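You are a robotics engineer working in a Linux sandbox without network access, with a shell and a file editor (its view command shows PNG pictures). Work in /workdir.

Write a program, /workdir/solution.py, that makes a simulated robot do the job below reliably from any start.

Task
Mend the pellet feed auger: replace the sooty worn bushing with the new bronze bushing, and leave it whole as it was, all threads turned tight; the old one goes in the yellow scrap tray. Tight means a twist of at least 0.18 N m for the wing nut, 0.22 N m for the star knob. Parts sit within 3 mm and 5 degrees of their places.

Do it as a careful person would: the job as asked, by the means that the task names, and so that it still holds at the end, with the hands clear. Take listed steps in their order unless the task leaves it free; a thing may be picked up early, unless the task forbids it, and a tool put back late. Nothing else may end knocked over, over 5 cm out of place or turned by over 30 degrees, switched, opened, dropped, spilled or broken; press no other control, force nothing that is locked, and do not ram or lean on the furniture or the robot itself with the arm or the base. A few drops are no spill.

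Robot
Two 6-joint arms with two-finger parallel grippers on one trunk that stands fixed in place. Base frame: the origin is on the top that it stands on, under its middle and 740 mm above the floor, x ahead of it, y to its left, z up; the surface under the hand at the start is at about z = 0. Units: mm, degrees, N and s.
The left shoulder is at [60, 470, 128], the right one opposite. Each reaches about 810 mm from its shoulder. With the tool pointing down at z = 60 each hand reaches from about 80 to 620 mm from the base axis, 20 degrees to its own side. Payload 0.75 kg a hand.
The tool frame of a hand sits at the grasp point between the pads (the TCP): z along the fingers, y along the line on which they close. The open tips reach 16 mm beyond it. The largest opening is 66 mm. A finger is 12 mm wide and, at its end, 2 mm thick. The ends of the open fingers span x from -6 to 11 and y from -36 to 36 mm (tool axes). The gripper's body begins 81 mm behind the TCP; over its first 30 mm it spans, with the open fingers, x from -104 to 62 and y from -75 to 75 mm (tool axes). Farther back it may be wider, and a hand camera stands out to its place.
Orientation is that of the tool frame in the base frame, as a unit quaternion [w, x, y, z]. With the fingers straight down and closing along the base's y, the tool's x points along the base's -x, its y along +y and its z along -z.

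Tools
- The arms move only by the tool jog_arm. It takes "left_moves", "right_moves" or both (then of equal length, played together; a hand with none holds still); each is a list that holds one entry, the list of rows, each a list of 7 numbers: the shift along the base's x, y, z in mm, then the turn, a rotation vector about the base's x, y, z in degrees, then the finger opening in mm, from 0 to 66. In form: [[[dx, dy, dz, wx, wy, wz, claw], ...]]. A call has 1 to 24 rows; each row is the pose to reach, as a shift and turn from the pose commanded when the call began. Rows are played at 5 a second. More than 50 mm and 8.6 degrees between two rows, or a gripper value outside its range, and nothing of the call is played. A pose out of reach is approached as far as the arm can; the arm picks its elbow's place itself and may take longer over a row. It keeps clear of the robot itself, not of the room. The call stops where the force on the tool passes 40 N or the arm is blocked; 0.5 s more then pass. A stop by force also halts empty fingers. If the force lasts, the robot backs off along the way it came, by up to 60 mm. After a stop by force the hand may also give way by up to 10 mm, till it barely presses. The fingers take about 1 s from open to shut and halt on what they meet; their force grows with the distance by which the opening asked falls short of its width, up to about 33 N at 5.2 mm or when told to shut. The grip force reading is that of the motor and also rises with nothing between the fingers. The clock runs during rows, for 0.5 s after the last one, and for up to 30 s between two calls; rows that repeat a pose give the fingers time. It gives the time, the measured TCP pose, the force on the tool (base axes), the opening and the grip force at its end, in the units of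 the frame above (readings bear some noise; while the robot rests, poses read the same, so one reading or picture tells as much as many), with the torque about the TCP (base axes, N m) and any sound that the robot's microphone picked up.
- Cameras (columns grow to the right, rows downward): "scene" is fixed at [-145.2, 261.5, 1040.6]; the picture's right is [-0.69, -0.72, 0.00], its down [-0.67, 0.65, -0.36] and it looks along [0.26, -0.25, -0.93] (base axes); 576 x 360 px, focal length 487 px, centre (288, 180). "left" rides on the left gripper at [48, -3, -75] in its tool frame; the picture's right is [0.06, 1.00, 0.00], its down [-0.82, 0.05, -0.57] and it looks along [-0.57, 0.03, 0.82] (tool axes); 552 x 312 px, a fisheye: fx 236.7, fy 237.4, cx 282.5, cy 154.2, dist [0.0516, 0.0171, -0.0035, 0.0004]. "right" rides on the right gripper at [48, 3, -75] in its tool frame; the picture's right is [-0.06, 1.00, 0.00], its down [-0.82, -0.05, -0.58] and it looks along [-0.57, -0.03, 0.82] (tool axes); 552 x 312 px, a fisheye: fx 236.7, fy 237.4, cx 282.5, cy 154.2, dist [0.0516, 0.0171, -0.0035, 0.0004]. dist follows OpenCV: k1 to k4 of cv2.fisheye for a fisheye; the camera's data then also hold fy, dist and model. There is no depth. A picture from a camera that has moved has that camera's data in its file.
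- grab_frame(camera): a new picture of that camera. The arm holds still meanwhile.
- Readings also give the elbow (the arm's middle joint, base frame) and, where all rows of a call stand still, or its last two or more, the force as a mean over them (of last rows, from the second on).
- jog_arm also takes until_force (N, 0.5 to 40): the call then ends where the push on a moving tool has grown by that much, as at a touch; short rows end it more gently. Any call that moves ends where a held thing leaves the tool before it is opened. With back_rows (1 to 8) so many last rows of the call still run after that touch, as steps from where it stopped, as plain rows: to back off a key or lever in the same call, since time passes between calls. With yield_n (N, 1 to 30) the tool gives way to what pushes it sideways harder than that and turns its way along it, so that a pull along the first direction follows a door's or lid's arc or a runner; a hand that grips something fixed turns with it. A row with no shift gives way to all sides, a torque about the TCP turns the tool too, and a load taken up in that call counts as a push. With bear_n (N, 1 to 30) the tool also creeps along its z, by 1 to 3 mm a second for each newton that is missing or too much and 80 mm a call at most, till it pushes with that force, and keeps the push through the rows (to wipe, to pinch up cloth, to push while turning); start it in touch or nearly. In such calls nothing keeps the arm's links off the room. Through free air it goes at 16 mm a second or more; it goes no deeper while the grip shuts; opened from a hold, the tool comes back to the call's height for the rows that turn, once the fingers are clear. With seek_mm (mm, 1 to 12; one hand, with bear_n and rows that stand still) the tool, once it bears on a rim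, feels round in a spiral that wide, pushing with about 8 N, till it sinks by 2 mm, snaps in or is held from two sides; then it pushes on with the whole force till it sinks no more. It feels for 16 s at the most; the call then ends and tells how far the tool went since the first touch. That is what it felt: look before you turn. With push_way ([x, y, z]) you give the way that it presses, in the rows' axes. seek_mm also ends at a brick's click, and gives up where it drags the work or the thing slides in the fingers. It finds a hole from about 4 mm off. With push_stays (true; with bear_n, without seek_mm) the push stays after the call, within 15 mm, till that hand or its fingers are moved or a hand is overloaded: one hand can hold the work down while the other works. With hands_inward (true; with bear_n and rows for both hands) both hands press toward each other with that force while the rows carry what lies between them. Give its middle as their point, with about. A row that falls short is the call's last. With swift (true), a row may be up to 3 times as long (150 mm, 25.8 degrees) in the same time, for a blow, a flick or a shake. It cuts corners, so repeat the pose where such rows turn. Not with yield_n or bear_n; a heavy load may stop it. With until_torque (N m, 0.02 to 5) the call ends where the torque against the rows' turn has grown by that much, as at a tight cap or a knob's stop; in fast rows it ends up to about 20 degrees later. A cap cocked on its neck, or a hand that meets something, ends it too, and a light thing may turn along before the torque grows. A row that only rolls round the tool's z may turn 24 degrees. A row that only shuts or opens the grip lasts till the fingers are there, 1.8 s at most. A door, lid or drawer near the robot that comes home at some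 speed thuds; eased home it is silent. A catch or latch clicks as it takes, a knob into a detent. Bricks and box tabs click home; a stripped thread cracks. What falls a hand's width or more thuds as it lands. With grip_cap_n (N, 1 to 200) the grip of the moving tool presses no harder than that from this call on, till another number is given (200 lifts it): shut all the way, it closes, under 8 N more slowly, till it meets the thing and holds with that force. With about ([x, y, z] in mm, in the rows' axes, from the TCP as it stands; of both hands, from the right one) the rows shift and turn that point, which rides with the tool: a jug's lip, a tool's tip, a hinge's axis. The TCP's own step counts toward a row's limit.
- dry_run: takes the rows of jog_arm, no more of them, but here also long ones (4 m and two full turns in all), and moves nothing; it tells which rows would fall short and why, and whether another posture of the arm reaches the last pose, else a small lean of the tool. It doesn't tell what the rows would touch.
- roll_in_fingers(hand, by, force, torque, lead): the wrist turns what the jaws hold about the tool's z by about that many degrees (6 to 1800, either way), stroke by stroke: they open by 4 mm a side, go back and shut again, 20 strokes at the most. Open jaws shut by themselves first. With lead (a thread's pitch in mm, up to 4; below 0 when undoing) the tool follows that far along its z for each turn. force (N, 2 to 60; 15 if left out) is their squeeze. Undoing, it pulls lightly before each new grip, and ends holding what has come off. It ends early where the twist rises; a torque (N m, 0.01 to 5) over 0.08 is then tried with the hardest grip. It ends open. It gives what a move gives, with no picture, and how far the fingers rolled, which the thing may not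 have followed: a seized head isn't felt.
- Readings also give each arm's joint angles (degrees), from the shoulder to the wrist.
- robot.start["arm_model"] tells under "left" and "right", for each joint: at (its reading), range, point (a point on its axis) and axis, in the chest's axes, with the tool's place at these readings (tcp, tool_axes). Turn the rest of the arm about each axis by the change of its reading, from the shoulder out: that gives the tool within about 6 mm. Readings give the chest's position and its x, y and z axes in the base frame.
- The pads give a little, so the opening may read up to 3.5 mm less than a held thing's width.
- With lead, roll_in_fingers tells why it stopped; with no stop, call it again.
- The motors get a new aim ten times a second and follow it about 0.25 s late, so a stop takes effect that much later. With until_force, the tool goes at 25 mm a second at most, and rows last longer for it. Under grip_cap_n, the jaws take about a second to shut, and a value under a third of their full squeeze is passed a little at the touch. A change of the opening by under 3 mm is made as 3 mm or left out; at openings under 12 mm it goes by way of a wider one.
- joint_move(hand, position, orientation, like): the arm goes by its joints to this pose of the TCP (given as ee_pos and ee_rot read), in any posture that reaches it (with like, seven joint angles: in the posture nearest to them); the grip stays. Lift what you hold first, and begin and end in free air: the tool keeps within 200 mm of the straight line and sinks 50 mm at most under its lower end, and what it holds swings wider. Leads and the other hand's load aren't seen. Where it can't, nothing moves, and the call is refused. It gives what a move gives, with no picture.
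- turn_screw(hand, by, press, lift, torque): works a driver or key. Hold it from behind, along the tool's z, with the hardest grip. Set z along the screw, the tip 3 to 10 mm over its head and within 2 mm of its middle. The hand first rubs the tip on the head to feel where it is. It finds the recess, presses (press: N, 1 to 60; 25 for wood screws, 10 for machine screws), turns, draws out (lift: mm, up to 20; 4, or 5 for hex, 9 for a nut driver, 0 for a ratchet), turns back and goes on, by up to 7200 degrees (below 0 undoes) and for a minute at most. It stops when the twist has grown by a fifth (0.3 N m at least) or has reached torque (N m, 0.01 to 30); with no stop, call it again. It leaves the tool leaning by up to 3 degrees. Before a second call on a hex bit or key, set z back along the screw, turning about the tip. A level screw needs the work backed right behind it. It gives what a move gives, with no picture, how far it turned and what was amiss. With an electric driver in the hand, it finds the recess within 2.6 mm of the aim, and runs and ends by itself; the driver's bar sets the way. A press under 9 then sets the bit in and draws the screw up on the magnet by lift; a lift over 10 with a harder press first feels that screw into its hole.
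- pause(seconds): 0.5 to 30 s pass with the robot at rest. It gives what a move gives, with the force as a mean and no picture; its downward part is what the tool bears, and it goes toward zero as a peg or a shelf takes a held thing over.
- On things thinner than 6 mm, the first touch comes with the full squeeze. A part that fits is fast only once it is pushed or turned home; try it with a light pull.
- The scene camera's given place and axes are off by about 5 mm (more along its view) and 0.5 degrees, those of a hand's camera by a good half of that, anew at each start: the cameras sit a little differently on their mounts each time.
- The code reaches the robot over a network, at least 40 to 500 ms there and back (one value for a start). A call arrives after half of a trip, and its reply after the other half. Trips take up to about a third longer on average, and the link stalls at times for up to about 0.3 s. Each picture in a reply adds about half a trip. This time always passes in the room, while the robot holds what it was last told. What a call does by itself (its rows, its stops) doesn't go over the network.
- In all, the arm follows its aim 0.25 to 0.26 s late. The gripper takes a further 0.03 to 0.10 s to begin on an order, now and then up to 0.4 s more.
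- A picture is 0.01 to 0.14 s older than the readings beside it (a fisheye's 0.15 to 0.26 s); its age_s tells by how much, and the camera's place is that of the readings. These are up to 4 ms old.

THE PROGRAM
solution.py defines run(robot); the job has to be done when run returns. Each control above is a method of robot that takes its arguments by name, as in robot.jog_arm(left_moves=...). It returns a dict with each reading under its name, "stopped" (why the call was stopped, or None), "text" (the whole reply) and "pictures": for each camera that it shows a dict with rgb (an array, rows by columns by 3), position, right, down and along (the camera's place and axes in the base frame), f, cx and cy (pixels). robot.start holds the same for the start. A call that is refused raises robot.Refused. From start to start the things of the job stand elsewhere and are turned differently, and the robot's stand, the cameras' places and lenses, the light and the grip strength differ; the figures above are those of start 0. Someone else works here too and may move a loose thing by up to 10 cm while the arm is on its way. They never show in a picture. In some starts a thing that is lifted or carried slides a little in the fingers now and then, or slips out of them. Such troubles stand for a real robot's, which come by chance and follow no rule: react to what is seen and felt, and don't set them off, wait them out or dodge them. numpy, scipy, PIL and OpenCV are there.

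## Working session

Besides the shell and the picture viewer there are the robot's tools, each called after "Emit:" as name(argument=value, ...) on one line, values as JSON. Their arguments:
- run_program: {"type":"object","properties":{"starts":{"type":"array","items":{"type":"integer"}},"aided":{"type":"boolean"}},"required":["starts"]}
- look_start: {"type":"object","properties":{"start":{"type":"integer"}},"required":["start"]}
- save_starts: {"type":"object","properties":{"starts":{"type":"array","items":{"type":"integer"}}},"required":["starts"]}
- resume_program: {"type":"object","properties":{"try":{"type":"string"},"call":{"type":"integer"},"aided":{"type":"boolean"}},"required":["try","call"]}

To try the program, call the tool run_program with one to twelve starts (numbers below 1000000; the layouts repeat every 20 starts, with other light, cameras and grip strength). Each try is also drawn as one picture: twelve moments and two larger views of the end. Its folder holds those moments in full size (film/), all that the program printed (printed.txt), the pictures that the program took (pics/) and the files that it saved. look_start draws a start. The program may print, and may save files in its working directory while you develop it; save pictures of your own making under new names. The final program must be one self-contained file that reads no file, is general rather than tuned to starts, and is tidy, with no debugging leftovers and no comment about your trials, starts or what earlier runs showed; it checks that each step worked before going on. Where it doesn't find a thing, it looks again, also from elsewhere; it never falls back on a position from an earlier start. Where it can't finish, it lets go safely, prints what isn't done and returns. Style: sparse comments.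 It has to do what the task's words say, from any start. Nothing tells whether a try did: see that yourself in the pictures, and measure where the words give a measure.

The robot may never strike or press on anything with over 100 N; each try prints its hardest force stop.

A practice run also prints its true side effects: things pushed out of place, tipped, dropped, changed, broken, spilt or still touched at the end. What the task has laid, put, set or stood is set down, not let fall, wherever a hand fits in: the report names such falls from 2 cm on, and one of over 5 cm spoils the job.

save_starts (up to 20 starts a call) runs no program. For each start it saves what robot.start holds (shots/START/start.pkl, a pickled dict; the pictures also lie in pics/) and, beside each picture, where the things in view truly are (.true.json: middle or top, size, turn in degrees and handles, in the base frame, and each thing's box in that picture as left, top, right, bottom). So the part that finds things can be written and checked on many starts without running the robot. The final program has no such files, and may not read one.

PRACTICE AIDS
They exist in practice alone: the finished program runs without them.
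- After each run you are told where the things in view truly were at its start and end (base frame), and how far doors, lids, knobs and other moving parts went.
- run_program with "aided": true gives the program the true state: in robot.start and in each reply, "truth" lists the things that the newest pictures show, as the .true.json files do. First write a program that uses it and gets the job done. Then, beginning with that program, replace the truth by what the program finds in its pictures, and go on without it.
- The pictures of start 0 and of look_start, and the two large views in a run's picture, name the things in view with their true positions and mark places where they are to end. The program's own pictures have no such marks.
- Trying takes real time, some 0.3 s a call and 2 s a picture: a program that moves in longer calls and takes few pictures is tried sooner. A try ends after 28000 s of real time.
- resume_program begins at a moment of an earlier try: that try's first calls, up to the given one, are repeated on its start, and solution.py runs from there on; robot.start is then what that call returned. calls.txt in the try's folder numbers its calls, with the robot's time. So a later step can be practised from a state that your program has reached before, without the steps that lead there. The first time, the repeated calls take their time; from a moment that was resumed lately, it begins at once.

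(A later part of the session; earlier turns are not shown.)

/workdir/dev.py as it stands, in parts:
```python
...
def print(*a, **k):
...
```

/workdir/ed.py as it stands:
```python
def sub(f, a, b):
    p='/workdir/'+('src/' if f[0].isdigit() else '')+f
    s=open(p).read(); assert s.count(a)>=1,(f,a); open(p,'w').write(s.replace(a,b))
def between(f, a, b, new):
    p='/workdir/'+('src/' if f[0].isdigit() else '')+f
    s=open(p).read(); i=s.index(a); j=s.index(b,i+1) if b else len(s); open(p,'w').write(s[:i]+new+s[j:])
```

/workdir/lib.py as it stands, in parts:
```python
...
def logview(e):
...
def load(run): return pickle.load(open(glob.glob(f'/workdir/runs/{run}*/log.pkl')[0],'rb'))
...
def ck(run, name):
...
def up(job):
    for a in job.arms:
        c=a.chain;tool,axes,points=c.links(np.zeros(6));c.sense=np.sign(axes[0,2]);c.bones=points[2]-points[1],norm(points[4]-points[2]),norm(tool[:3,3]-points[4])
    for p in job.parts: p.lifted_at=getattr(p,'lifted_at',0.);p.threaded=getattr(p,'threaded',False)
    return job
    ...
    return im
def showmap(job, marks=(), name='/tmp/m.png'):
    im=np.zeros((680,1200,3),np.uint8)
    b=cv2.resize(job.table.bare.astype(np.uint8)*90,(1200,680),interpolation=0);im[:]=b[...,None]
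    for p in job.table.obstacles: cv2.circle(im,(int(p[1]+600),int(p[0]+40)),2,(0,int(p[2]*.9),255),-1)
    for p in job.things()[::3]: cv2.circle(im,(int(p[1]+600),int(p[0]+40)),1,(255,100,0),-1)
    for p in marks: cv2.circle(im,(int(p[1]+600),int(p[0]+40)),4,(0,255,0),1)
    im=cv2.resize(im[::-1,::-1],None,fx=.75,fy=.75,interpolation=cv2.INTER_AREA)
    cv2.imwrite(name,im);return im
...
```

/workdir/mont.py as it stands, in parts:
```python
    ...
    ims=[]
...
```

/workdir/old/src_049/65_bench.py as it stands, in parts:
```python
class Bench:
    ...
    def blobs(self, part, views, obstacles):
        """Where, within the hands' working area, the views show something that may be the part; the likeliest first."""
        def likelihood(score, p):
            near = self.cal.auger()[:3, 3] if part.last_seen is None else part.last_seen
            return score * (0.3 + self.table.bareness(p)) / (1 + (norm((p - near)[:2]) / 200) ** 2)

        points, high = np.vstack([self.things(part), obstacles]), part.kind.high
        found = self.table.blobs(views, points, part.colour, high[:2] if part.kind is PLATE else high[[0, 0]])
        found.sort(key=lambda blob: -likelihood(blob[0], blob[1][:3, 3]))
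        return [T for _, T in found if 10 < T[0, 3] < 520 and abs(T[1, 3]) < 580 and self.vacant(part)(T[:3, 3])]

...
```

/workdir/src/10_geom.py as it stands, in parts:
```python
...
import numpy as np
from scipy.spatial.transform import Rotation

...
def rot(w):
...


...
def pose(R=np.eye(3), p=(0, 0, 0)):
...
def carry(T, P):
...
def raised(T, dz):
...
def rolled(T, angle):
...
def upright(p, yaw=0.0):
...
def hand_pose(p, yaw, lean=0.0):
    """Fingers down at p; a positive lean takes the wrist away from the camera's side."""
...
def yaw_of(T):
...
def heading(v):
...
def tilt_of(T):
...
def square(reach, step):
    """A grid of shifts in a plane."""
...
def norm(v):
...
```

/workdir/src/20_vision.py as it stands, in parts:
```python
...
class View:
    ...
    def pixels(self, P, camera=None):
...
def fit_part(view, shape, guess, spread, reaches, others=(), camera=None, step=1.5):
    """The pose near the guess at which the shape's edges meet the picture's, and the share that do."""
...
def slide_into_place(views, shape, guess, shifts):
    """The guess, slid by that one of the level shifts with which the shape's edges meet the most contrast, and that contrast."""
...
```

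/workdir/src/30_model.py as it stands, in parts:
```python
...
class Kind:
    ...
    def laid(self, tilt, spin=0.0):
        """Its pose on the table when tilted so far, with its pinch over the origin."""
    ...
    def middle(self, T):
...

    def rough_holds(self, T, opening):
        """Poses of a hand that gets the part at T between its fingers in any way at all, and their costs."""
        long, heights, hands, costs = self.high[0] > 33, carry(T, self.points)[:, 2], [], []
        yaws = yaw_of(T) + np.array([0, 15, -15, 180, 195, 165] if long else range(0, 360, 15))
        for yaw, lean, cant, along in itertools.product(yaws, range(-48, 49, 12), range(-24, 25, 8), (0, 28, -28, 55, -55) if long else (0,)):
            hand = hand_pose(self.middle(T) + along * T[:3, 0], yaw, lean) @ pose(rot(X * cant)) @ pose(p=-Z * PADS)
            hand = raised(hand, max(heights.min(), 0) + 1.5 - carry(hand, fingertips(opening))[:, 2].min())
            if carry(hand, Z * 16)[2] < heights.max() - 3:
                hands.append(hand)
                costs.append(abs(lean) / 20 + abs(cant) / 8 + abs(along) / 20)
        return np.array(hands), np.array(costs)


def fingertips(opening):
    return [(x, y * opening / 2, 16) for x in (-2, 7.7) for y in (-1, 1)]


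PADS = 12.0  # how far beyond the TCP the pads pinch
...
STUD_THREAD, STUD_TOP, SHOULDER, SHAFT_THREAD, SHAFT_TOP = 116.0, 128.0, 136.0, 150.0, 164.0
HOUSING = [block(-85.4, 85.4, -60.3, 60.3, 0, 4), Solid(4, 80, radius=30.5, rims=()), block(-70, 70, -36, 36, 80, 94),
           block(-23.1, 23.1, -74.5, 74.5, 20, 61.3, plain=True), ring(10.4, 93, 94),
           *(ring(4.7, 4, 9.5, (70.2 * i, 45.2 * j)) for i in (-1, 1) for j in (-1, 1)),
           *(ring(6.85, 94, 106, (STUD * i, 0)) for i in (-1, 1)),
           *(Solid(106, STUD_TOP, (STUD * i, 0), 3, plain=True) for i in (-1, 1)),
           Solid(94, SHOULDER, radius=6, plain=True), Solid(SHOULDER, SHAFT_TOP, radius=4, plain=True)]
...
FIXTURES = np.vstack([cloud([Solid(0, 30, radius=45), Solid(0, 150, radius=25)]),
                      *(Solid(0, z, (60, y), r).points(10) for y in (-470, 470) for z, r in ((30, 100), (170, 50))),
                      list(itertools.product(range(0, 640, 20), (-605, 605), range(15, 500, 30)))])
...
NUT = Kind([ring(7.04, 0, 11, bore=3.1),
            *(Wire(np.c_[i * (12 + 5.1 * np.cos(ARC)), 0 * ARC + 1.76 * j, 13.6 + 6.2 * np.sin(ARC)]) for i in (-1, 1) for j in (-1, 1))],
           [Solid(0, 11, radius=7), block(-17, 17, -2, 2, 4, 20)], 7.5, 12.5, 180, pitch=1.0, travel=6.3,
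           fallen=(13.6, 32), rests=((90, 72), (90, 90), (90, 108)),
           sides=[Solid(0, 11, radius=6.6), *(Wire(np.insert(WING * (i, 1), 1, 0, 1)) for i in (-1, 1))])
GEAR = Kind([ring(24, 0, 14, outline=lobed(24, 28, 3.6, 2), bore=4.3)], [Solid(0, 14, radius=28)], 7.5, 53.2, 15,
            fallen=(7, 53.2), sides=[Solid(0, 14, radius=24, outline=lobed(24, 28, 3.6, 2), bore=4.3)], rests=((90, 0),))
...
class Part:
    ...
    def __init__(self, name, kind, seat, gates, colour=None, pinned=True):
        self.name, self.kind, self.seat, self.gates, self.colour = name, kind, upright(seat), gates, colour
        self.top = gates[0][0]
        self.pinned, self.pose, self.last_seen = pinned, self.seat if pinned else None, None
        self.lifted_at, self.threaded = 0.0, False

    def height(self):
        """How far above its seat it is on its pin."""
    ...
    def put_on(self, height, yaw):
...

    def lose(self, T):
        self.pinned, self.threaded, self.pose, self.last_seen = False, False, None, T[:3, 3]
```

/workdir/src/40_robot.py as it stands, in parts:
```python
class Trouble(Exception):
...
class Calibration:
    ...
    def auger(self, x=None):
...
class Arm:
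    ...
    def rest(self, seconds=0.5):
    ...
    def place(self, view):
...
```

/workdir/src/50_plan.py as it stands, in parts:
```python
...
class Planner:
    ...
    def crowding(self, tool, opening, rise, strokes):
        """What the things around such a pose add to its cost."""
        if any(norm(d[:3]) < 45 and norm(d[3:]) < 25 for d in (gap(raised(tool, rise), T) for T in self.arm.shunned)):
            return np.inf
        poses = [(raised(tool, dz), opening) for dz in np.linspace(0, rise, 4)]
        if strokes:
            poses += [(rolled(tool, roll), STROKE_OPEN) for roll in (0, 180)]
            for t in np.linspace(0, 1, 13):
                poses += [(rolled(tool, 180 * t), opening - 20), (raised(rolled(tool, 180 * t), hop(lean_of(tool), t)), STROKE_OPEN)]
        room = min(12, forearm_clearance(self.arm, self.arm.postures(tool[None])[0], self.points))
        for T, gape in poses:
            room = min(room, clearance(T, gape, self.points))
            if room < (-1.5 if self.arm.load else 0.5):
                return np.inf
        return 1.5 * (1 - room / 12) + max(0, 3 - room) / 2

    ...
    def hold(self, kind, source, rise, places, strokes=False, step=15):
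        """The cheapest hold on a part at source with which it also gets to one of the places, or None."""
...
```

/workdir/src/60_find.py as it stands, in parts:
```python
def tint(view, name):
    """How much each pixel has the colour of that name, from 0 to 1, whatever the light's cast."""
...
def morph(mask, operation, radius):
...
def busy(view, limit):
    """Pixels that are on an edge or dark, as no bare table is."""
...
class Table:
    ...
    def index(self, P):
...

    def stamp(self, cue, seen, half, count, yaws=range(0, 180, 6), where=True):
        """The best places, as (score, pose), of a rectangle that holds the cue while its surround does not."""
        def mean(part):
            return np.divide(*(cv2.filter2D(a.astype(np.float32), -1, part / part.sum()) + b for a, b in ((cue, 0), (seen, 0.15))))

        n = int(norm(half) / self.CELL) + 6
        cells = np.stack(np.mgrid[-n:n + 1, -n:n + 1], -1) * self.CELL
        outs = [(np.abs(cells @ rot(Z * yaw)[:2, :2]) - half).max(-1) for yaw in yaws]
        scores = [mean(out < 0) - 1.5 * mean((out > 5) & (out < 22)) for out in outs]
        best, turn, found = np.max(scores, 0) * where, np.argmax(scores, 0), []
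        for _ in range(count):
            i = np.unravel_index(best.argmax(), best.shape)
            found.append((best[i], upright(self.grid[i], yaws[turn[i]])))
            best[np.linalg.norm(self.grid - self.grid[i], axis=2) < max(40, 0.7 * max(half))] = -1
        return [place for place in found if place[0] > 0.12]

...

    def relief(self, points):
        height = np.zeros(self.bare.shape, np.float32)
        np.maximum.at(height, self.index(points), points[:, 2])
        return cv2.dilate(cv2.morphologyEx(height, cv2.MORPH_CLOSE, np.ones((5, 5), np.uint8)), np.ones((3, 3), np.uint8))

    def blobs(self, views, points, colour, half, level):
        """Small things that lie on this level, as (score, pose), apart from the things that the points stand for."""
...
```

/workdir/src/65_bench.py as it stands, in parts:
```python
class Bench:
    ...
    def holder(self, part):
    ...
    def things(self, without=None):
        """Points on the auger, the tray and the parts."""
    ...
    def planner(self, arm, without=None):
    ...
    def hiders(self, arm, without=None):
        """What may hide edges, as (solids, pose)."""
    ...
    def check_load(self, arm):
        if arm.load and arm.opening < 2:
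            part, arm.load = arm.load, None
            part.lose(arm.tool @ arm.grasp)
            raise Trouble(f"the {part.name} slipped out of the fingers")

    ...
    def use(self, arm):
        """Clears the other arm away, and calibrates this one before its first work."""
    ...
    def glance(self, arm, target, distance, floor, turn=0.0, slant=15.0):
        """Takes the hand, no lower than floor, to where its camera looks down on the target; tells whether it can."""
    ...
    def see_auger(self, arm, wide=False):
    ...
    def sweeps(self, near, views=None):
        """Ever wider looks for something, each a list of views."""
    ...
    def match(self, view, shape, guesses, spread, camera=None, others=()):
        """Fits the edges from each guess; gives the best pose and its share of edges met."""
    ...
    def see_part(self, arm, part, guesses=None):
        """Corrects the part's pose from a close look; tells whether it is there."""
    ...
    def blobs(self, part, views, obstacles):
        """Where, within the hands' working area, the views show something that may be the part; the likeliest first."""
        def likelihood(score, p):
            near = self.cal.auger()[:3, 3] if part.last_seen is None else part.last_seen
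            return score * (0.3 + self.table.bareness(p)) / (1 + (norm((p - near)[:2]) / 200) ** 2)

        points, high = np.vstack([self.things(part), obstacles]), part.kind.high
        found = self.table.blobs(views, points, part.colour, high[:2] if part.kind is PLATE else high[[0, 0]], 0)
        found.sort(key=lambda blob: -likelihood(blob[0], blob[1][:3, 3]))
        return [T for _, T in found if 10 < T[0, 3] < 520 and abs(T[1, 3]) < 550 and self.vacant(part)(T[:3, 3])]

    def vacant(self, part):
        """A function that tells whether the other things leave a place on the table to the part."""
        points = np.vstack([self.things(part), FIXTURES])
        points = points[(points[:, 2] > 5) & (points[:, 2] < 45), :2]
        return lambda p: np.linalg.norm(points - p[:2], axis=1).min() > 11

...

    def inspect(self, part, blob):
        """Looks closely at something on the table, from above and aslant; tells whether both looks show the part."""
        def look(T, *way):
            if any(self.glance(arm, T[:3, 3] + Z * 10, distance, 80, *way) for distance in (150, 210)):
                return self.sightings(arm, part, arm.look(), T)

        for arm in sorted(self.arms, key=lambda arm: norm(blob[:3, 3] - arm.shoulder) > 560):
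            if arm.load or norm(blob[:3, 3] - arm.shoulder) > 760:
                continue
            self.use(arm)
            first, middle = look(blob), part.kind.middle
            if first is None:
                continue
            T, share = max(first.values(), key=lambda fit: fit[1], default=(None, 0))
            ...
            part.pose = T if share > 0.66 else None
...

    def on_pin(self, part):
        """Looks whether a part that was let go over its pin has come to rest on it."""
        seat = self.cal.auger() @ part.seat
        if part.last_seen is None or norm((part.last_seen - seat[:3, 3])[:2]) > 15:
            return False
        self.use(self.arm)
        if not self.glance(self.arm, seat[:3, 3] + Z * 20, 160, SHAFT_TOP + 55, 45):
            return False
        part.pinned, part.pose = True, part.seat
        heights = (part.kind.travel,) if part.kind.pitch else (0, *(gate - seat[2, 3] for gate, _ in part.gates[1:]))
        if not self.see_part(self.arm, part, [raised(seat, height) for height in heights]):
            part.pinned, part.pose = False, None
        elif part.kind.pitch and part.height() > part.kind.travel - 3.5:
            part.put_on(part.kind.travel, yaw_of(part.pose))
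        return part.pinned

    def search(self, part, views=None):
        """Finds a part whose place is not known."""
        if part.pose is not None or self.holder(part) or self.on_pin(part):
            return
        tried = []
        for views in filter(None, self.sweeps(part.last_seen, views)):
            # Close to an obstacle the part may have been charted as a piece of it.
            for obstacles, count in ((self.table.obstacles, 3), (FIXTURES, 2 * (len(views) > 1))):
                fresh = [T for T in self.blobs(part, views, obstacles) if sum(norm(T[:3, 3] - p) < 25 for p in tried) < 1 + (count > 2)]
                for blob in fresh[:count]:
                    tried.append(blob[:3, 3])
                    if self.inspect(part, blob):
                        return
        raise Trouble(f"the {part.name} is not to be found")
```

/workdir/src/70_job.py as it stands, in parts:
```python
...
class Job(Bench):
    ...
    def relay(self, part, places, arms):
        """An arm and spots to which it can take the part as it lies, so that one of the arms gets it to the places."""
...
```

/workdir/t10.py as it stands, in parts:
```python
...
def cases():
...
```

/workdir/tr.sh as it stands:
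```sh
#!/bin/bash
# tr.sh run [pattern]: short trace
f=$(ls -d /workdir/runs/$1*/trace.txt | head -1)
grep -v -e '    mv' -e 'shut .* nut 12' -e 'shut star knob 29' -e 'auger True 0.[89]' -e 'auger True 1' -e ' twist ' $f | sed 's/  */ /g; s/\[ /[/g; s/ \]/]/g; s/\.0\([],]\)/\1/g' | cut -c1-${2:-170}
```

```bash
cd /workdir && cat > a.py <<'EOF'
from t10 import *
ims=[]
for run,first,name,land in cases():
    if (run[9:],first) in (('173',62),('176',26),('179',37),('162',19)):
        job=ck(run,'mis_%d'%first);L=load(run);A=job.cal.auger()
        p=np.array([float(x) for x in land[1:land.index(']')].split()])
        for e in L[first:first+3]:
            v=logview(e);c=v.pixels(carry(A,p)).astype(int)
            im=cv2.copyMakeBorder(v.rgb[:,:,::-1],60,60,60,60,0)[c[1]:c[1]+120,c[0]:c[0]+120]
            ims.append(cv2.resize(im,(300,300),interpolation=cv2.INTER_CUBIC))
cv2.imwrite('/tmp/m.png',np.vstack([np.hstack(ims[i:i+3]) for i in range(0,len(ims),3)]))
EOF
python3 a.py
```

```text
Traceback (most recent call last):
  File "/workdir/a.py", line 6, in <module>
    p=np.array([float(x) for x in land[1:land.index(']')].split()])
                ~~~~~^^^
ValueError: could not convert string to float: '['
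```

View /tmp/m.png

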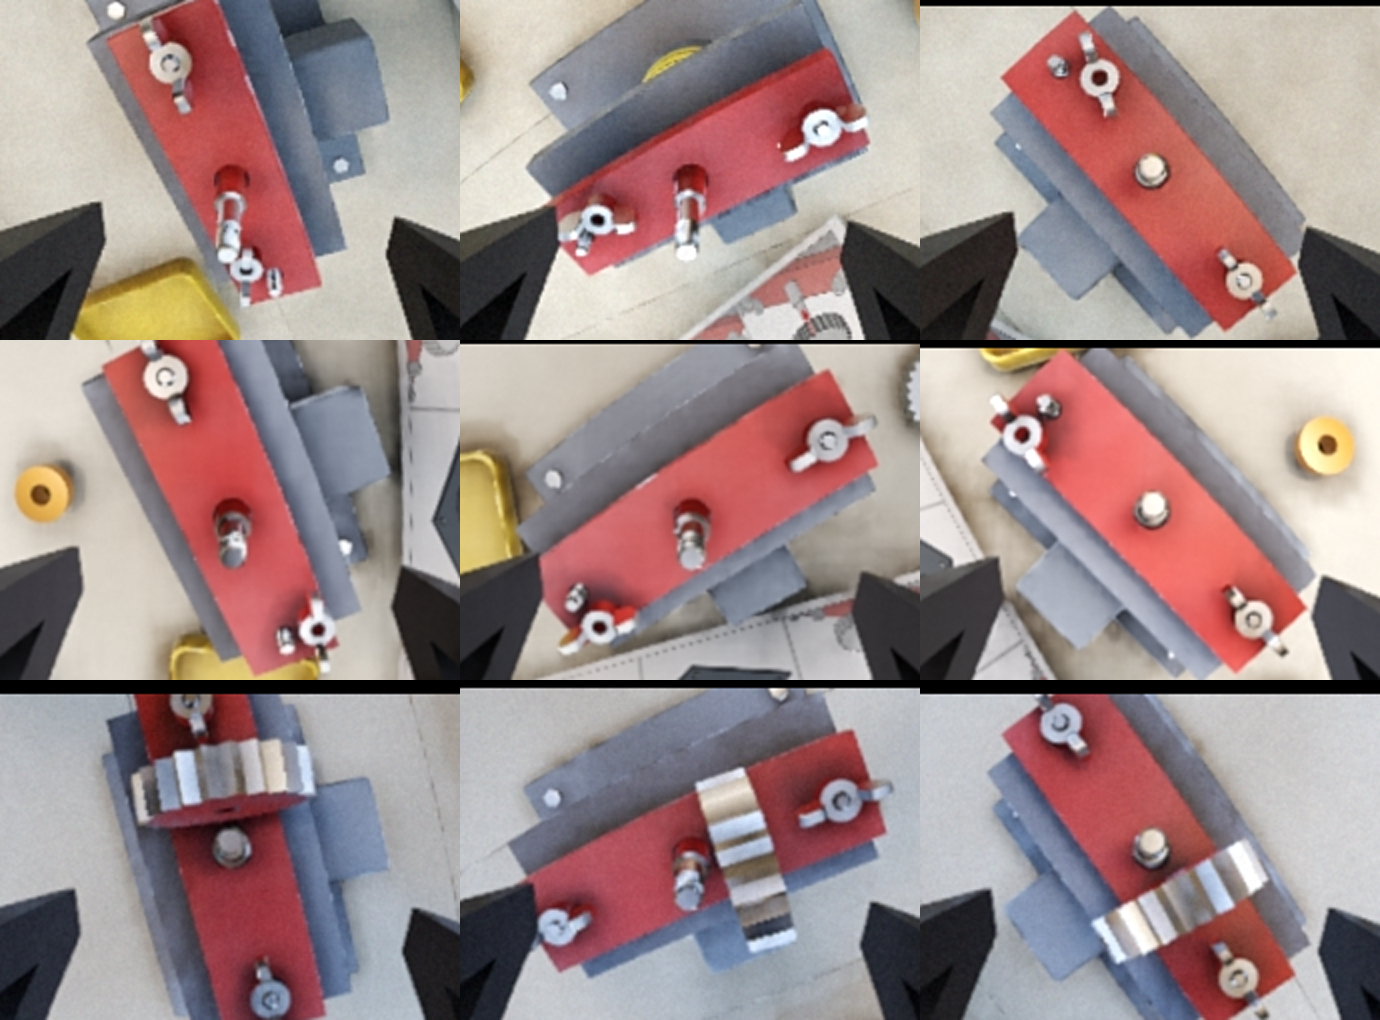

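```bash
cd /workdir && sed -i 's/land\[1:land.index/land[land.index("[")+1:land.index/' a.py && python3 a.py
```

```text
(no output)
```

View /tmp/m.png

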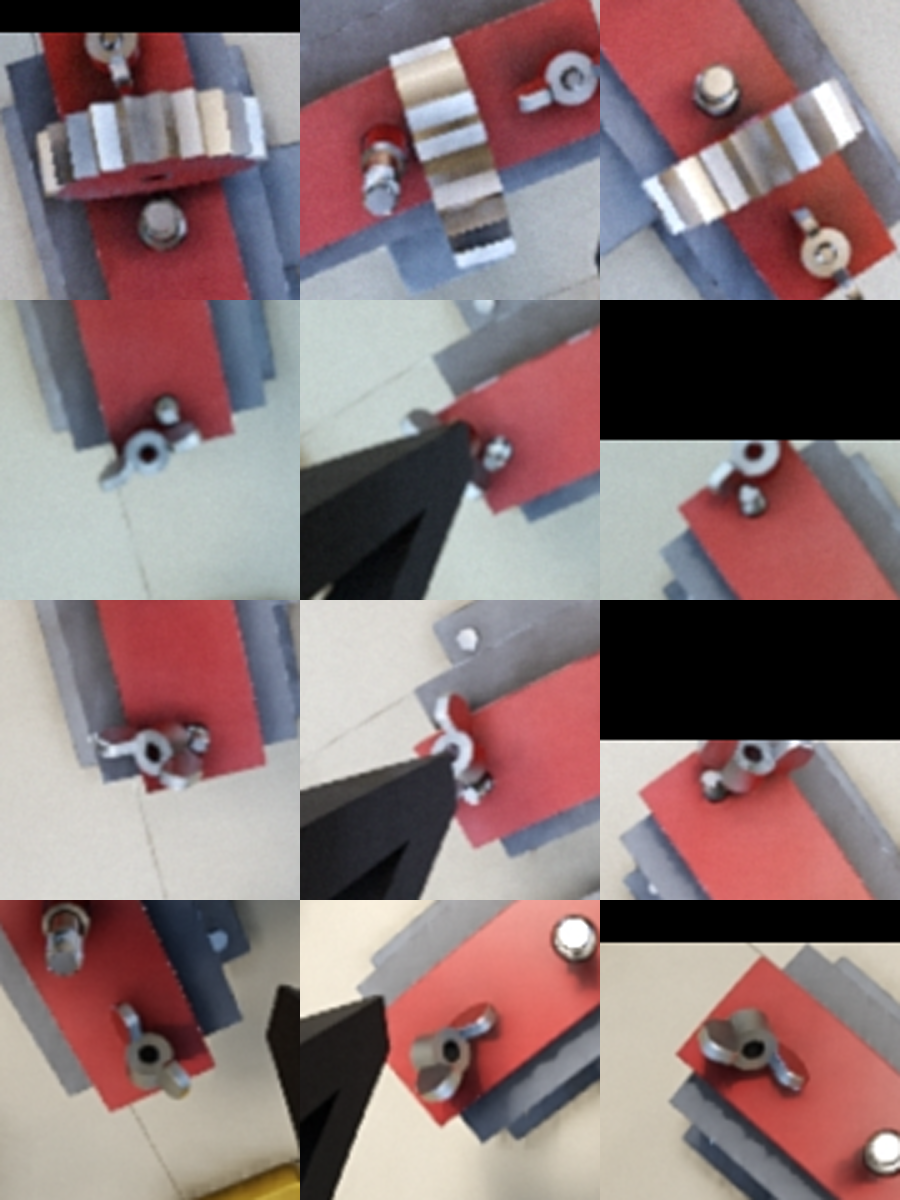

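```bash
cd /workdir && cp -r src old/src_060 && cat /tmp/old60.py | sed -n '/def blobs/,/def bareness/p'; grep -n "def stamp" -A16 /tmp/old60.py | head -30; cat t9.py; cat plansim.py | head -70
```

```text
    def blobs(self, views, points, colour, half):
        """Small things on the table, as (score, pose), apart from the things that the points stand for."""
        relief = np.zeros(self.bare.shape, np.float32)
        np.maximum.at(relief, self.index(points), points[:, 2])
        relief = cv2.dilate(cv2.morphologyEx(relief, cv2.MORPH_CLOSE, np.ones((5, 5), np.uint8)), np.ones((3, 3), np.uint8))
        cue, weight = 0, 0
        for view in views:
            marks = morph(busy(view, 3.5), cv2.MORPH_CLOSE, 2)
            top, seen = self.top(view, np.maximum(tint(view, colour), 0.4 * marks) if colour else marks, 10)
            eye = view.pose[:3, 3]
            for z in (3, *range(10, int(min(self.TALLEST, eye[2])), 10)):
                seen &= relief[self.index(self.grid + (eye - self.grid) * max(z - 10, 0) / (eye[2] - 10))] < z
            cue, weight = cue + top * seen, weight + seen
        yaws = range(0, 180, 6) if half[0] > 2 * half[1] else (0,)
        return self.stamp(cue / np.maximum(weight, 1), weight > 0, half, 20, yaws)

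    def bareness(self, p):
91:    def stamp(self, cue, seen, half, count, yaws=range(0, 180, 6)):
92-        """The best places, as (score, pose), of a rectangle that holds the cue while its surround does not."""
93-        def mean(part):
94-            return np.divide(*(cv2.filter2D(a.astype(np.float32), -1, part / part.sum()) + b for a, b in ((cue, 0), (seen, 0.15))))
95-
96-        n = int(norm(half) / self.CELL) + 6
97-        cells = np.stack(np.mgrid[-n:n + 1, -n:n + 1], -1) * self.CELL
98-        outs = [(np.abs(cells @ rot(Z * yaw)[:2, :2]) - half).max(-1) for yaw in yaws]
99-        scores = [mean(out < 0) - 1.5 * mean((out > 5) & (out < 22)) for out in outs]
100-        best, turn, found = np.max(scores, 0), np.argmax(scores, 0), []
101-        for _ in range(count):
102-            i = np.unravel_index(best.argmax(), best.shape)
103-            found.append((best[i], upright(self.grid[i], yaws[turn[i]])))
104-            best[np.linalg.norm(self.grid - self.grid[i], axis=2) < max(40, 0.7 * max(half))] = -1
105-        return [place for place in found if place[0] > 0.12]
106-
107-    def spot(self, view, colour, z, half, shape):
from lib import *
import time,re
def rescue_ok(j,part,T,relax):
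    op=max(48.,part.kind.grip(T)[2]);hands,costs=part.kind.rough_holds(T,op);part.pose=None
    away=(j.table.obstacles-T[:3,3])*(1,1,0);P=np.vstack([j.things(),j.table.obstacles+relax*away/np.linalg.norm(away,axis=1)[:,None]])
    return any(Planner(arm,P).cheapest(hands,costs,(op,35,False),most=len(hands)) for arm in j.arms)
rng=np.random.default_rng(0);ims=[]
for run in sys.argv[1:]:
    j=ck(run,'ck_9');part=j.nuts[1];part.pose=None;A=j.cal.auger();res=[];im=np.full((500,500,3),255,np.uint8)
    px=lambda p:(int(250-(p[1]-A[1,3])*1.3),int(250-(p[0]-A[0,3])*1.3))
    for p in j.table.obstacles: cv2.circle(im,px(p),1,(0,int(p[2]*.9),255),-1)
    for p in j.things()[::3]: cv2.circle(im,px(p),1,(255,180,120),-1)
    while len(res)<36:
        p=carry(A,(*rng.uniform(-140,140,2)*(1,.9),0));l=carry(inv(A),p)
        if (abs(l[0])<97 and abs(l[1])<72) or np.linalg.norm(j.table.obstacles[:,:2]-p[:2],axis=1).min()<7 or not j.vacant(part)(p): continue
        T=upright(p,rng.uniform(0,360))@NUT.laid(*[(0,0),(90,72),(90,108)][rng.integers(3)])
        r=next((r for r in (0,15,25) if rescue_ok(j,part,T,r)),99);res.append(r)
        cv2.circle(im,px(p),6,{0:(0,160,0),15:(0,200,200),25:(200,0,200),99:(0,0,0)}[r],-1)
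    print(run,[res.count(r) for r in (0,15,25,99)],flush=True);cv2.imwrite('/tmp/cov_%s.png'%run,im)
# offline check of the planner on surveyed maps
from t5 import *
import time
def desc(W): return '%.0f/%.0f'%(yaw_of(W),np.degrees(np.arcsin(W[2,0]))*-1)+('c%.0f'%np.degrees(np.arcsin(W[2,1])) if abs(W[2,1])>.02 else '')
ST=dict(detours=0)
_d=Planner.detour
def detour(s,*a): ST['detours']+=1;return _d(s,*a)
Planner.detour=detour
def world(n):
    J=surveyed('03%d_start%d'%(5+(n>89),n))[0];log=[]
    for a in J.arms: a.q=Arm.HOME.copy();a.calibrated=True
    def go(arm,T,op):
        q=arm.reach(T,spare=.4);P=J.planner(arm);legs=P.route(q,op);d=ST.pop('detours');ST['detours']=0
        room=min(P.rooms([arm.q]+sum(legs,[]),op)) if legs else -99
        if d or room<6: log.append('[D%d r%.0f]'%(d,room))
        arm.q=q
    def pick(arm,part,places):
        h=J.hold(arm,part,places);assert h is not None;W=J.where(part)@h;log.append(arm.name[0]*(arm is not J.arm)+desc(W)+('a%.0f'%carry(h,Z*12)[0] if part is J.plate else ''))
        go(arm,raised(W,J.rise(part)),part.kind.grip(part.pose)[2]);arm.load,arm.grasp=part,inv(h);arm.opening=part.kind.grip(part.pose)[1]
        part.lifted_at,part.pose,part.pinned=part.tilt(),None,False
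    def unscrew(arm,part):
        h=J.planner(arm,part).hold(part.kind,J.where(part),35,J.spots(part),True);W=J.where(part)@h;log.append(desc(W));go(arm,raised(W,35),50);arm.load,arm.grasp=part,inv(upright((0,0,0),-yaw_of(h))@h);arm.opening=part.kind.width
        part.pose,part.pinned=None,False
    def set_down(arm,places):
        T=J.planner(arm).place_for_load(places);W=T@inv(arm.grasp);log.append('>%d,%d;'%(*T[:2,3],) if T[2,3]<50 else ';');go(arm,raised(W,places.rise),arm.opening);arm.load.pose=T;arm.load=None;arm.opening=min(66,arm.opening+14)
    def fit(part):
        arm=J.fetch(part,J.seats(part),[J.arm]);set_down(arm,J.seats(part));part.pose=inv(J.cal.auger())@part.pose;part.pinned=True
    J.pick,J.unscrew,J.set_down,J.fit=pick,unscrew,set_down,fit;J.hover=J.see_tray=lambda *a:None
    return J,log
if __name__=='__main__':
  for n in map(int,sys.argv[1:]):
    J,log=world(n);t0=time.time()
    for what,step,args in J.steps()[1:-1]:
        try: step(*args)
        except Exception as e: log.append('FAIL %s %r'%(what,e));break
    print(n,'%.0fs'%(time.time()-t0),' '.join(log).replace(' >','>').replace(' ;',';'),flush=True)
```

```bash
cd /workdir && cat > a.py <<'EOF'
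from ed import *
between('60_find.py','    def relief(self, points):','    def bareness',
'''    def blobs(self, views, points, colour, half):
        """Small things on the table, as (score, pose), apart from the things that the points stand for."""
        relief, cue, weight = np.zeros(self.bare.shape, np.float32), 0, 0
        np.maximum.at(relief, self.index(points), points[:, 2])
        relief = cv2.dilate(cv2.morphologyEx(relief, cv2.MORPH_CLOSE, np.ones((5, 5), np.uint8)), np.ones((3, 3), np.uint8))
        for view in views:
            marks = morph(busy(view, 3.5), cv2.MORPH_CLOSE, 2)
            top, seen = self.top(view, np.maximum(tint(view, colour), 0.4 * marks) if colour else marks, 10)
            eye, seen = view.pose[:3, 3], seen & self.within
            for z in (3, *range(10, int(min(self.TALLEST, eye[2])), 10)):
                seen &= relief[self.index(self.grid + (eye - self.grid) * max(z - 10, 0) / (eye[2] - 10))] < z
            cue, weight = cue + top * seen, weight + seen
        return self.stamp(cue / np.maximum(weight, 1), weight > 0, half, 20, range(0, 180, 6) if half[0] > 2 * half[1] else (0,))

''')
sub('60_find.py','yaws=range(0, 180, 6), where=True):','yaws=range(0, 180, 6)):')
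sub('60_find.py','np.max(scores, 0) * where,','np.max(scores, 0),')
sub('65_bench.py',"high[[0, 0]], 0)","high[[0, 0]])")
between('65_bench.py','    def vacant(self, part):','    def inspect(',
'''    def vacant(self, part, level=0.0):
        """A function that tells whether the other things leave a place on this level to the part."""
        points = np.vstack([self.things(part), FIXTURES])
        tree = KDTree(points[np.abs(points[:, 2] - level - 25) < 20, :2])
        return lambda p: tree.query(p[..., :2])[0] > 6.5

    def likenesses(self, part, views, T, rests, shifts):
        """Poses near T at which the part, lying in one of these ways, meets the most contrast in the views; the best first."""
        kind, vacant = part.kind, self.vacant(part, T[2, 3])
        shifts, found = shifts[vacant(T[:2, 3] + shifts)], []
        for tilt, spin in rests if len(shifts) else ():
            for yaw in range(0, 360, 15) if tilt % 180 else range(0, kind.period, 5 if kind is GEAR else 15):
                found.append(slide_into_place(views, kind.shape(tilt), rolled(T, yaw) @ kind.laid(tilt, spin), shifts))
        return [guess for guess, _ in sorted(found, key=lambda place: -place[1])]

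    def sightings(self, arm, part, view, T):
        """For each tilt at which the part may rest, the pose near T that meets the view best, with its share."""
        found, others = {}, [(HOUSING, self.cal.auger()), *self.hiders(arm, part)]
        for tilt, rests in itertools.groupby(part.kind.rests, key=lambda rest: rest[0]):
            guesses = self.likenesses(part, [view], T, rests, square(39, 1.3))
            if guesses:
                found[tilt] = self.match(view, part.kind.shape(tilt), guesses[:4], self.ON_TABLE, others=others)
        return found

''')
between('65_bench.py','    def on_pin(self, part):',None,
'''    def on_pin(self, part):
        """Looks whether a part that has slipped has come to rest on its pin."""
        seat = self.cal.auger() @ part.seat
        if not self.glance(self.arm, seat[:3, 3] + Z * 20, 160, SHAFT_TOP + 55, 45):
            return False
        part.pinned, part.pose = True, part.seat
        heights = (part.kind.travel,) if part.kind.pitch else (0, *(gate - seat[2, 3] for gate, _ in part.gates[1:]))
        if not self.see_part(self.arm, part, [raised(seat, height) for height in heights]):
            part.pinned, part.pose = False, None
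        elif part.kind.pitch and part.height() > part.kind.travel - 3.5:
            part.put_on(part.kind.travel, yaw_of(part.pose))
        return part.pinned

    def on_auger(self, part):
        """Poses, with their shares, at which a part that has slipped may lie or lean on top of the auger."""
        arm, kind = self.arm, part.kind
        rests = kind.rests + [(tilt, spin) for tilt in (33, 55) for spin in range(0, kind.period, 45)]
        for x in sorted((-50, 0, 50), key=lambda x: abs(x - part.seat[0, 3])):
            tile = self.cal.auger() @ upright((x, 0, STUD_THREAD if self.plate.pinned else 94))
            views = [self.see_auger(arm) for turn in (-50, 30, 110) if self.glance(arm, tile[:3, 3], 170, SHAFT_TOP + 55, turn)]
            others, fits = [(HOUSING, self.cal.auger()), *self.hiders(arm, part)], []
            for T in self.likenesses(part, views, tile, rests, square(30, 1.5))[:8 * (len(views) > 1)]:
                shape = kind.shape(tilt_of(T))
                for view in views * 2:
                    T, _ = fit_part(view, shape, T, np.diag([1.0] * 3 + [25.0] * 3), (3, 2, 2), others)
                shares = [fit_part(view, shape, T, np.diag([0.1] * 3 + [1.0] * 3), (2, 2), others)[1] for view in views]
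                fits.append((T, np.mean(shares)))
            yield max(fits, key=lambda fit: fit[1], default=(None, 0))

    def on_table(self, part, views):
        tried = []
        for views in filter(None, self.sweeps(part.last_seen, views)):
            # Close to an obstacle the part may have been charted as a piece of it.
            for obstacles, count in ((self.table.obstacles, 3), (FIXTURES, 2 * (len(views) > 1))):
                fresh = [T for T in self.blobs(part, views, obstacles) if sum(norm(T[:3, 3] - p) < 25 for p in tried) < 1 + (count > 2)]
                for blob in fresh[:count]:
                    tried.append(blob[:3, 3])
                    if self.inspect(part, blob):
                        return True
        return False

    def search(self, part, views=None):
        """Finds a part whose place is not known."""
        if part.pose is not None or self.holder(part):
            return
        likeliest = None, 0.33
        if part.last_seen is not None and part.last_seen[2] > 60:
            self.use(self.arm)
            if self.on_pin(part):
                return
            for fit in self.on_auger(part):
                likeliest = max(likeliest, fit, key=lambda fit: fit[1])
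                if likeliest[1] > 0.62:
                    break
        if likeliest[1] > 0.62 or not self.on_table(part, views):
            part.pose = likeliest[0]
        if part.pose is None:
            raise Trouble(f"the {part.name} is not to be found")


''')
sub('10_geom.py','from scipy.spatial.transform import Rotation','from scipy.spatial import KDTree\nfrom scipy.spatial.transform import Rotation')
EOF
python3 a.py && tail -5 src/65_bench.py | cat -A | tail -4; tail -3 old/src_060/65_bench.py | cat -A
```

```text
        if part.pose is None:$
            raise Trouble(f"the {part.name} is not to be found")$
$
$
        raise Trouble(f"the {part.name} is not to be found")$
$
$
```

```bash
cd /workdir && cat > a.py <<'EOF'
from ed import *
between('30_model.py','    def rough_holds(','def fingertips(',
'''    def rough_holds(self, T):
        """For each heading: an opening, poses of a hand that gets the part at T between its fingers at all, and their costs."""
        points, long = carry(T, self.points), self.high[0] > 33
        for yaw in heading(T[:3, 0] if long else T[:3, 0] + T[:3, 2] * (tilt_of(T) % 170 > 10)) + np.arange(0, 360, 15):
            width, hands, costs = np.ptp(points @ rot(Z * yaw)[:, 1]), [], []
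            opening = min(66.0, round(width) + 18)
            for lean, cant, along in itertools.product(range(-48, 49, 12), range(-24, 25, 8), (0, 28, -28, 55, -55) if long else (0,)):
                hand = hand_pose(self.middle(T) + along * T[:3, 0], yaw, lean) @ pose(rot(X * cant)) @ pose(p=-Z * PADS)
                hand = raised(hand, max(points[:, 2].min(), 0) + 3 - carry(hand, fingertips(opening))[:, 2].min())
                if carry(hand, Z * 16)[2] < points[:, 2].max() - 3:
                    hands.append(hand)
                    costs.append(abs(lean) / 20 + abs(cant) / 8 + abs(along) / 20 + width / 25)
            if hands and (width < 60 or long and width < 80):
                yield opening, np.array(hands), np.array(costs)


''')
sub('30_model.py','''    def lose(self, T):
        self.pinned, self.threaded, self.pose, self.last_seen = False, False, None, T[:3, 3]
''','''    def lose(self, T, slipped=False):
        self.pinned, self.threaded, self.pose, self.last_seen = False, False, None, T[:3, 3]
        self.aloft = slipped or T[2, 3] > 60
''')
sub('30_model.py','self.lifted_at, self.threaded = 0.0, False','self.lifted_at, self.threaded, self.aloft = 0.0, False, False')
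sub('65_bench.py','part.lose(arm.tool @ arm.grasp)','part.lose(arm.tool @ arm.grasp, slipped=True)')
sub('65_bench.py','if part.last_seen is not None and part.last_seen[2] > 60:','if part.aloft:')
sub('50_plan.py',"poses = [(raised(tool, dz), opening) for dz in np.linspace(0, rise, 4)]","poses = [(tool, opening - 18), *((raised(tool, dz), opening) for dz in np.linspace(0, rise, 4))]")
sub('lib.py',"p.lifted_at=getattr(p,'lifted_at',0.);","p.lifted_at=getattr(p,'lifted_at',0.);p.aloft=getattr(p,'aloft',False);")
EOF
python3 a.py; for r in 171 180 175 173; do echo == $r; cat runs/053_start$r/printed.txt | cut -c1-120 | tail -12; ls runs/053_start$r | grep mis | tr '\n' ' '; done
```

```text
== 171
306 564s DROP worn bushing [ -2. -13. 172.]
  LAND 37 [  -0. -107.   12.] tilt 180
328 595s RESCUE worn bushing
344 648s RESCUE worn bushing
mis_37.pkl == 180
137 214s DROP star knob [ -7.  -3. 172.]
  LAND 18 [ 26. -94.  14.] tilt 68
159 244s RESCUE star knob
174 295s RESCUE star knob
mis_18.pkl == 175
281 496s DROP retainer plate [  4.   0. 172.]
  LAND 34 [212.  96.   5.] tilt 180
300 518s RESCUE retainer plate
311 539s RESCUE retainer plate
mis_34.pkl == 173
208 385s DROP second wing nut [-65.   0. 136.]
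  LAND 26 [-254.  -84.   10.] tilt 0
242 439s RESCUE second wing nut
265 501s RESCUE second wing nut
284 551s RESCUE second wing nut
305 603s RESCUE second wing nut
328 657s RESCUE second wing nut
352 713s RESCUE second wing nut
374 766s RESCUE second wing nut
394 817s RESCUE second wing nut
431 900s DROP second wing nut [-69.   9. 136.]
  LAND 62 [-66.   8. 126.] tilt 0
mis_26.pkl mis_62.pkl 
```

```bash
cd /workdir && ./tr.sh 053_start173 150 | awk '$1>=236 && $1<=300' | grep -v 'auger True' | cut -c1-150 | head -40; cat > a.py <<'EOF'
from lib import *
ims=[]
for run,first in (('171',37),('180',18),('175',34),('173',26)):
    job=ck('053_start'+run,'mis_%d'%first);p=[p for p in job.parts if p.pose is None][0]
    im=showmap(job,[{'171':(292,109),'180':(229,86),'175':(90,322),'173':carry(job.cal.auger(),(-254,-84,0))}[run]])
    ims.append(cv2.resize(im,None,fx=.7,fy=.7,interpolation=cv2.INTER_AREA))
cv2.imwrite('/tmp/m.png',np.vstack([np.hstack(ims[:2]),np.hstack(ims[2:])]))
EOF
python3 a.py
```

```text
239 434s pic 34 part nut [369.5 -146.4 -0.1] y121 t0 T0 moved [0.4 0.2 -0.1 -0. 0. 16.] n 4 share 0.84 [([285, 165, 126], -90, 0), ([369, -144, 10], -
239 434s pic 34 part nut [362.8 -152.9 6.7] y-133 t90 T90 moved [-0.2 -0.5 -0.3 12.5 13. 2.3] n 4 share 0.57 [([285, 165, 126], -90, 0), ([369, -144, 
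242 439s pic 35 part nut [368.8 -146.3 0.1] y120 t0 T0 moved [0.2 0.3 0.1 -0. 0. -15.7] n 4 share 0.88 [([285, 165, 126], -90, 0), ([369, -144, 10], -
242 439s pic 35 part nut [359.6 -150.4 6.2] y-135 t90 T90 moved [-19.9 3. -0.4 -0. 0. -105.6] n 4 share 0.43 [([285, 165, 126], -90, 0), ([369, -144, 
242 439s RESCUE second wing nut
258 486s blobs second wing nut [36] [128. -124.] [452. -100.] [460. -48.] [60. -348.] [136. -384.]
262 496s pic 37 part nut [132.2 -123.7 -0.7] y62 t0 T0 moved [-0.2 -0.1 -0.7 0. -0. 16.9] n 4 share 0.90 [([285, 165, 126], -90, 0), ([132, -124, 10],
262 496s pic 37 part nut [137.5 -129.8 6.1] y-45 t90 T90 moved [17.5 -12. -0.9 15.9 20.6 163.] n 4 share 0.46 [([285, 165, 126], -90, 0), ([132, -124,
265 501s pic 38 part nut [131.9 -124.1 -0.1] y62 t0 T0 moved [0.3 0.3 -0.1 0. 0. -14.4] n 4 share 0.89 [([285, 165, 126], -90, 0), ([132, -124, 10], -
265 501s pic 38 part nut [123.2 -115.2 6.3] y-44 t90 T90 moved [0.1 0.4 -0.3 -0. -0. -0.6] n 4 share 0.51 [([285, 165, 126], -90, 0), ([132, -124, 10]
265 501s RESCUE second wing nut
277 536s blobs second wing nut [39] [132. -124.] [16. -124.] [452. -104.] [460. -48.] [136. -384.]
281 547s pic 40 part nut [137.8 -120.1 -0.1] y48 t0 T0 moved [-0.6 0.3 -0.1 -0. -0. -11.7] n 4 share 0.88 [([285, 165, 126], -90, 0), ([138, -121, 10]
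281 547s pic 40 part nut [128.1 -111.8 6.6] y-41 t90 T90 moved [-0.2 -0.2 -0.1 -26.3 24.6 3.6] n 4 share 0.51 [([285, 165, 126], -90, 0), ([138, -121,
284 551s pic 41 part nut [137.8 -120.4 -0.1] y49 t0 T0 moved [0. 0.3 -0.1 0. 0. -14.8] n 4 share 0.92 [([285, 165, 126], -90, 0), ([138, -121, 10], -1
284 551s pic 41 part nut [128.3 -112.1 6.8] y5 t90 T90 moved [2.6 3.2 0.1 -15. 10. -13.7] n 4 share 0.53 [([285, 165, 126], -90, 0), ([138, -121, 10],
284 551s RESCUE second wing nut
298 588s blobs second wing nut [42] [132. -120.] [452. -92.] [248. -260.] [460. -48.] [136. -384.]
```

View /tmp/m.png

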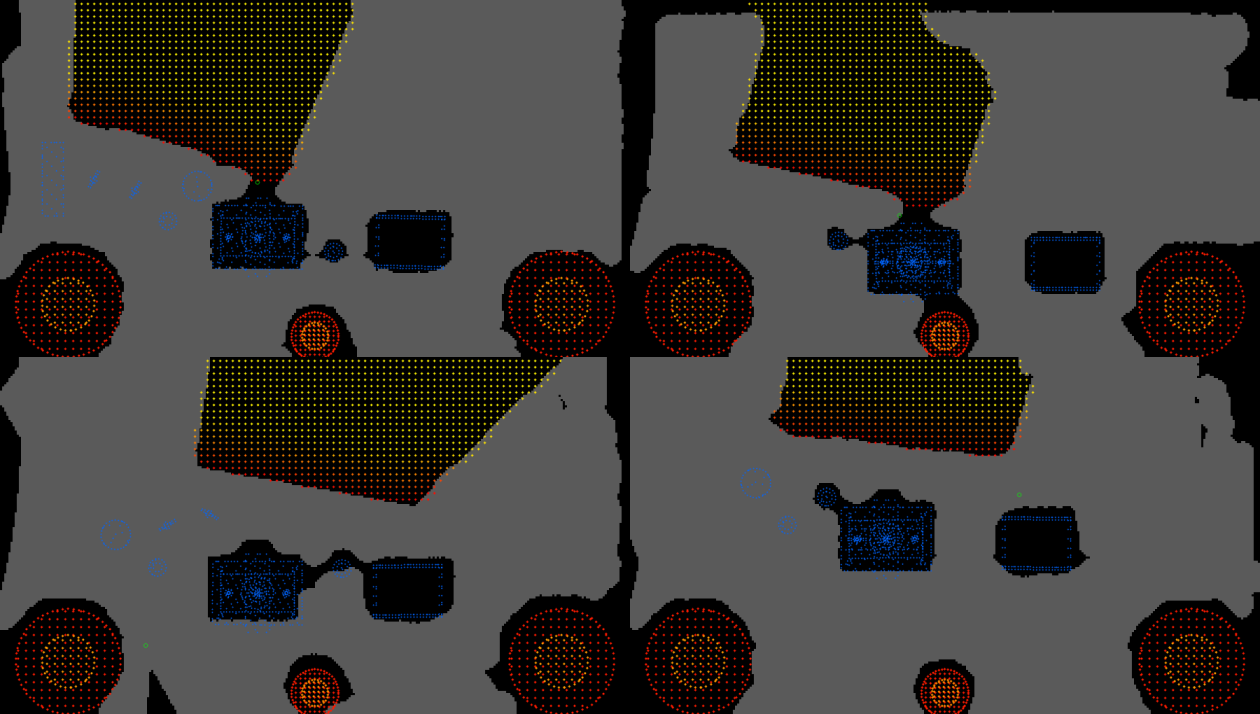

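```bash
cd /workdir && cat > a.py <<'EOF'
from lib import *
import time
job=ck('053_start173','mis_26');part=job.nuts[1];job.table.within=job.table.bare
print(job.cal.x[:3],[a.name for a in job.arms],[len(a.shunned) for a in job.arms])
seats=job.seats(part)
for p,yaw in (((368.8,-146.3,0),120),((132,-124,0),62),((137.8,-120,0),49)):
    part.pose=upright(p,yaw);t=time.time()
    print([job.hold(a,part,seats) is not None for a in job.arms],[job.hold(a,part,job.spots(part,0,np.array([230.,0,0]))) is not None for a in job.arms])
    arm,good=job.relay(part,seats,[job.arm]);print(arm and arm.name,time.time()-t)
spots=job.spots(part,0,np.array([230.,0,0]));planner=job.planner(job.arm,part)
middles=spots.poses[:,:3,3];untried=np.ones(len(middles),bool);n=0
while untried.any():
    d=np.linalg.norm(middles-middles[untried.argmax()],axis=1);untried&=d>45;here=np.flatnonzero(d<1)
    ok=[round(yaw_of(spots.poses[i])) for i in here if planner.hold(NUT,spots.poses[i],35,seats) is not None]
    n+=len(ok);print(middles[here[0]],len(here),ok)
    if n>60: break
EOF
python3 a.py
```

```text
[293.03 112.3   90.09] ['left', 'right'] [0, 0]
[False, True] [False, True]
right 4.824002981185913
[True, True] [True, True]
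left 5.451760292053223
[True, True] [True, True]
left 6.41597056388855
[220. -40.   0.] 12 [120, 150, 180, -150, -120, -90, -60, -30, 90, 60, 30, 0]
[160.   0.   0.] 12 [90, 60, 30, 0, -30, -60, -90, -120, 120, 150, 180, -150]
[160. -60.   0.] 12 [0, 30, 60, 90, -120, -90, -30, 150, 180, -150]
[160.  60.   0.] 12 [180, -90, 90, 0]
[280. -40.   0.] 12 [-90, -120, 0, 60, 90, 30, -150, 180]
[ 120. -100.    0.] 12 [-120, -150, 180, 0, 30, 60]
[120. 100.   0.] 12 [-30, -60, -120, -150, 180, 150, 120, 60, 30, 0]
```

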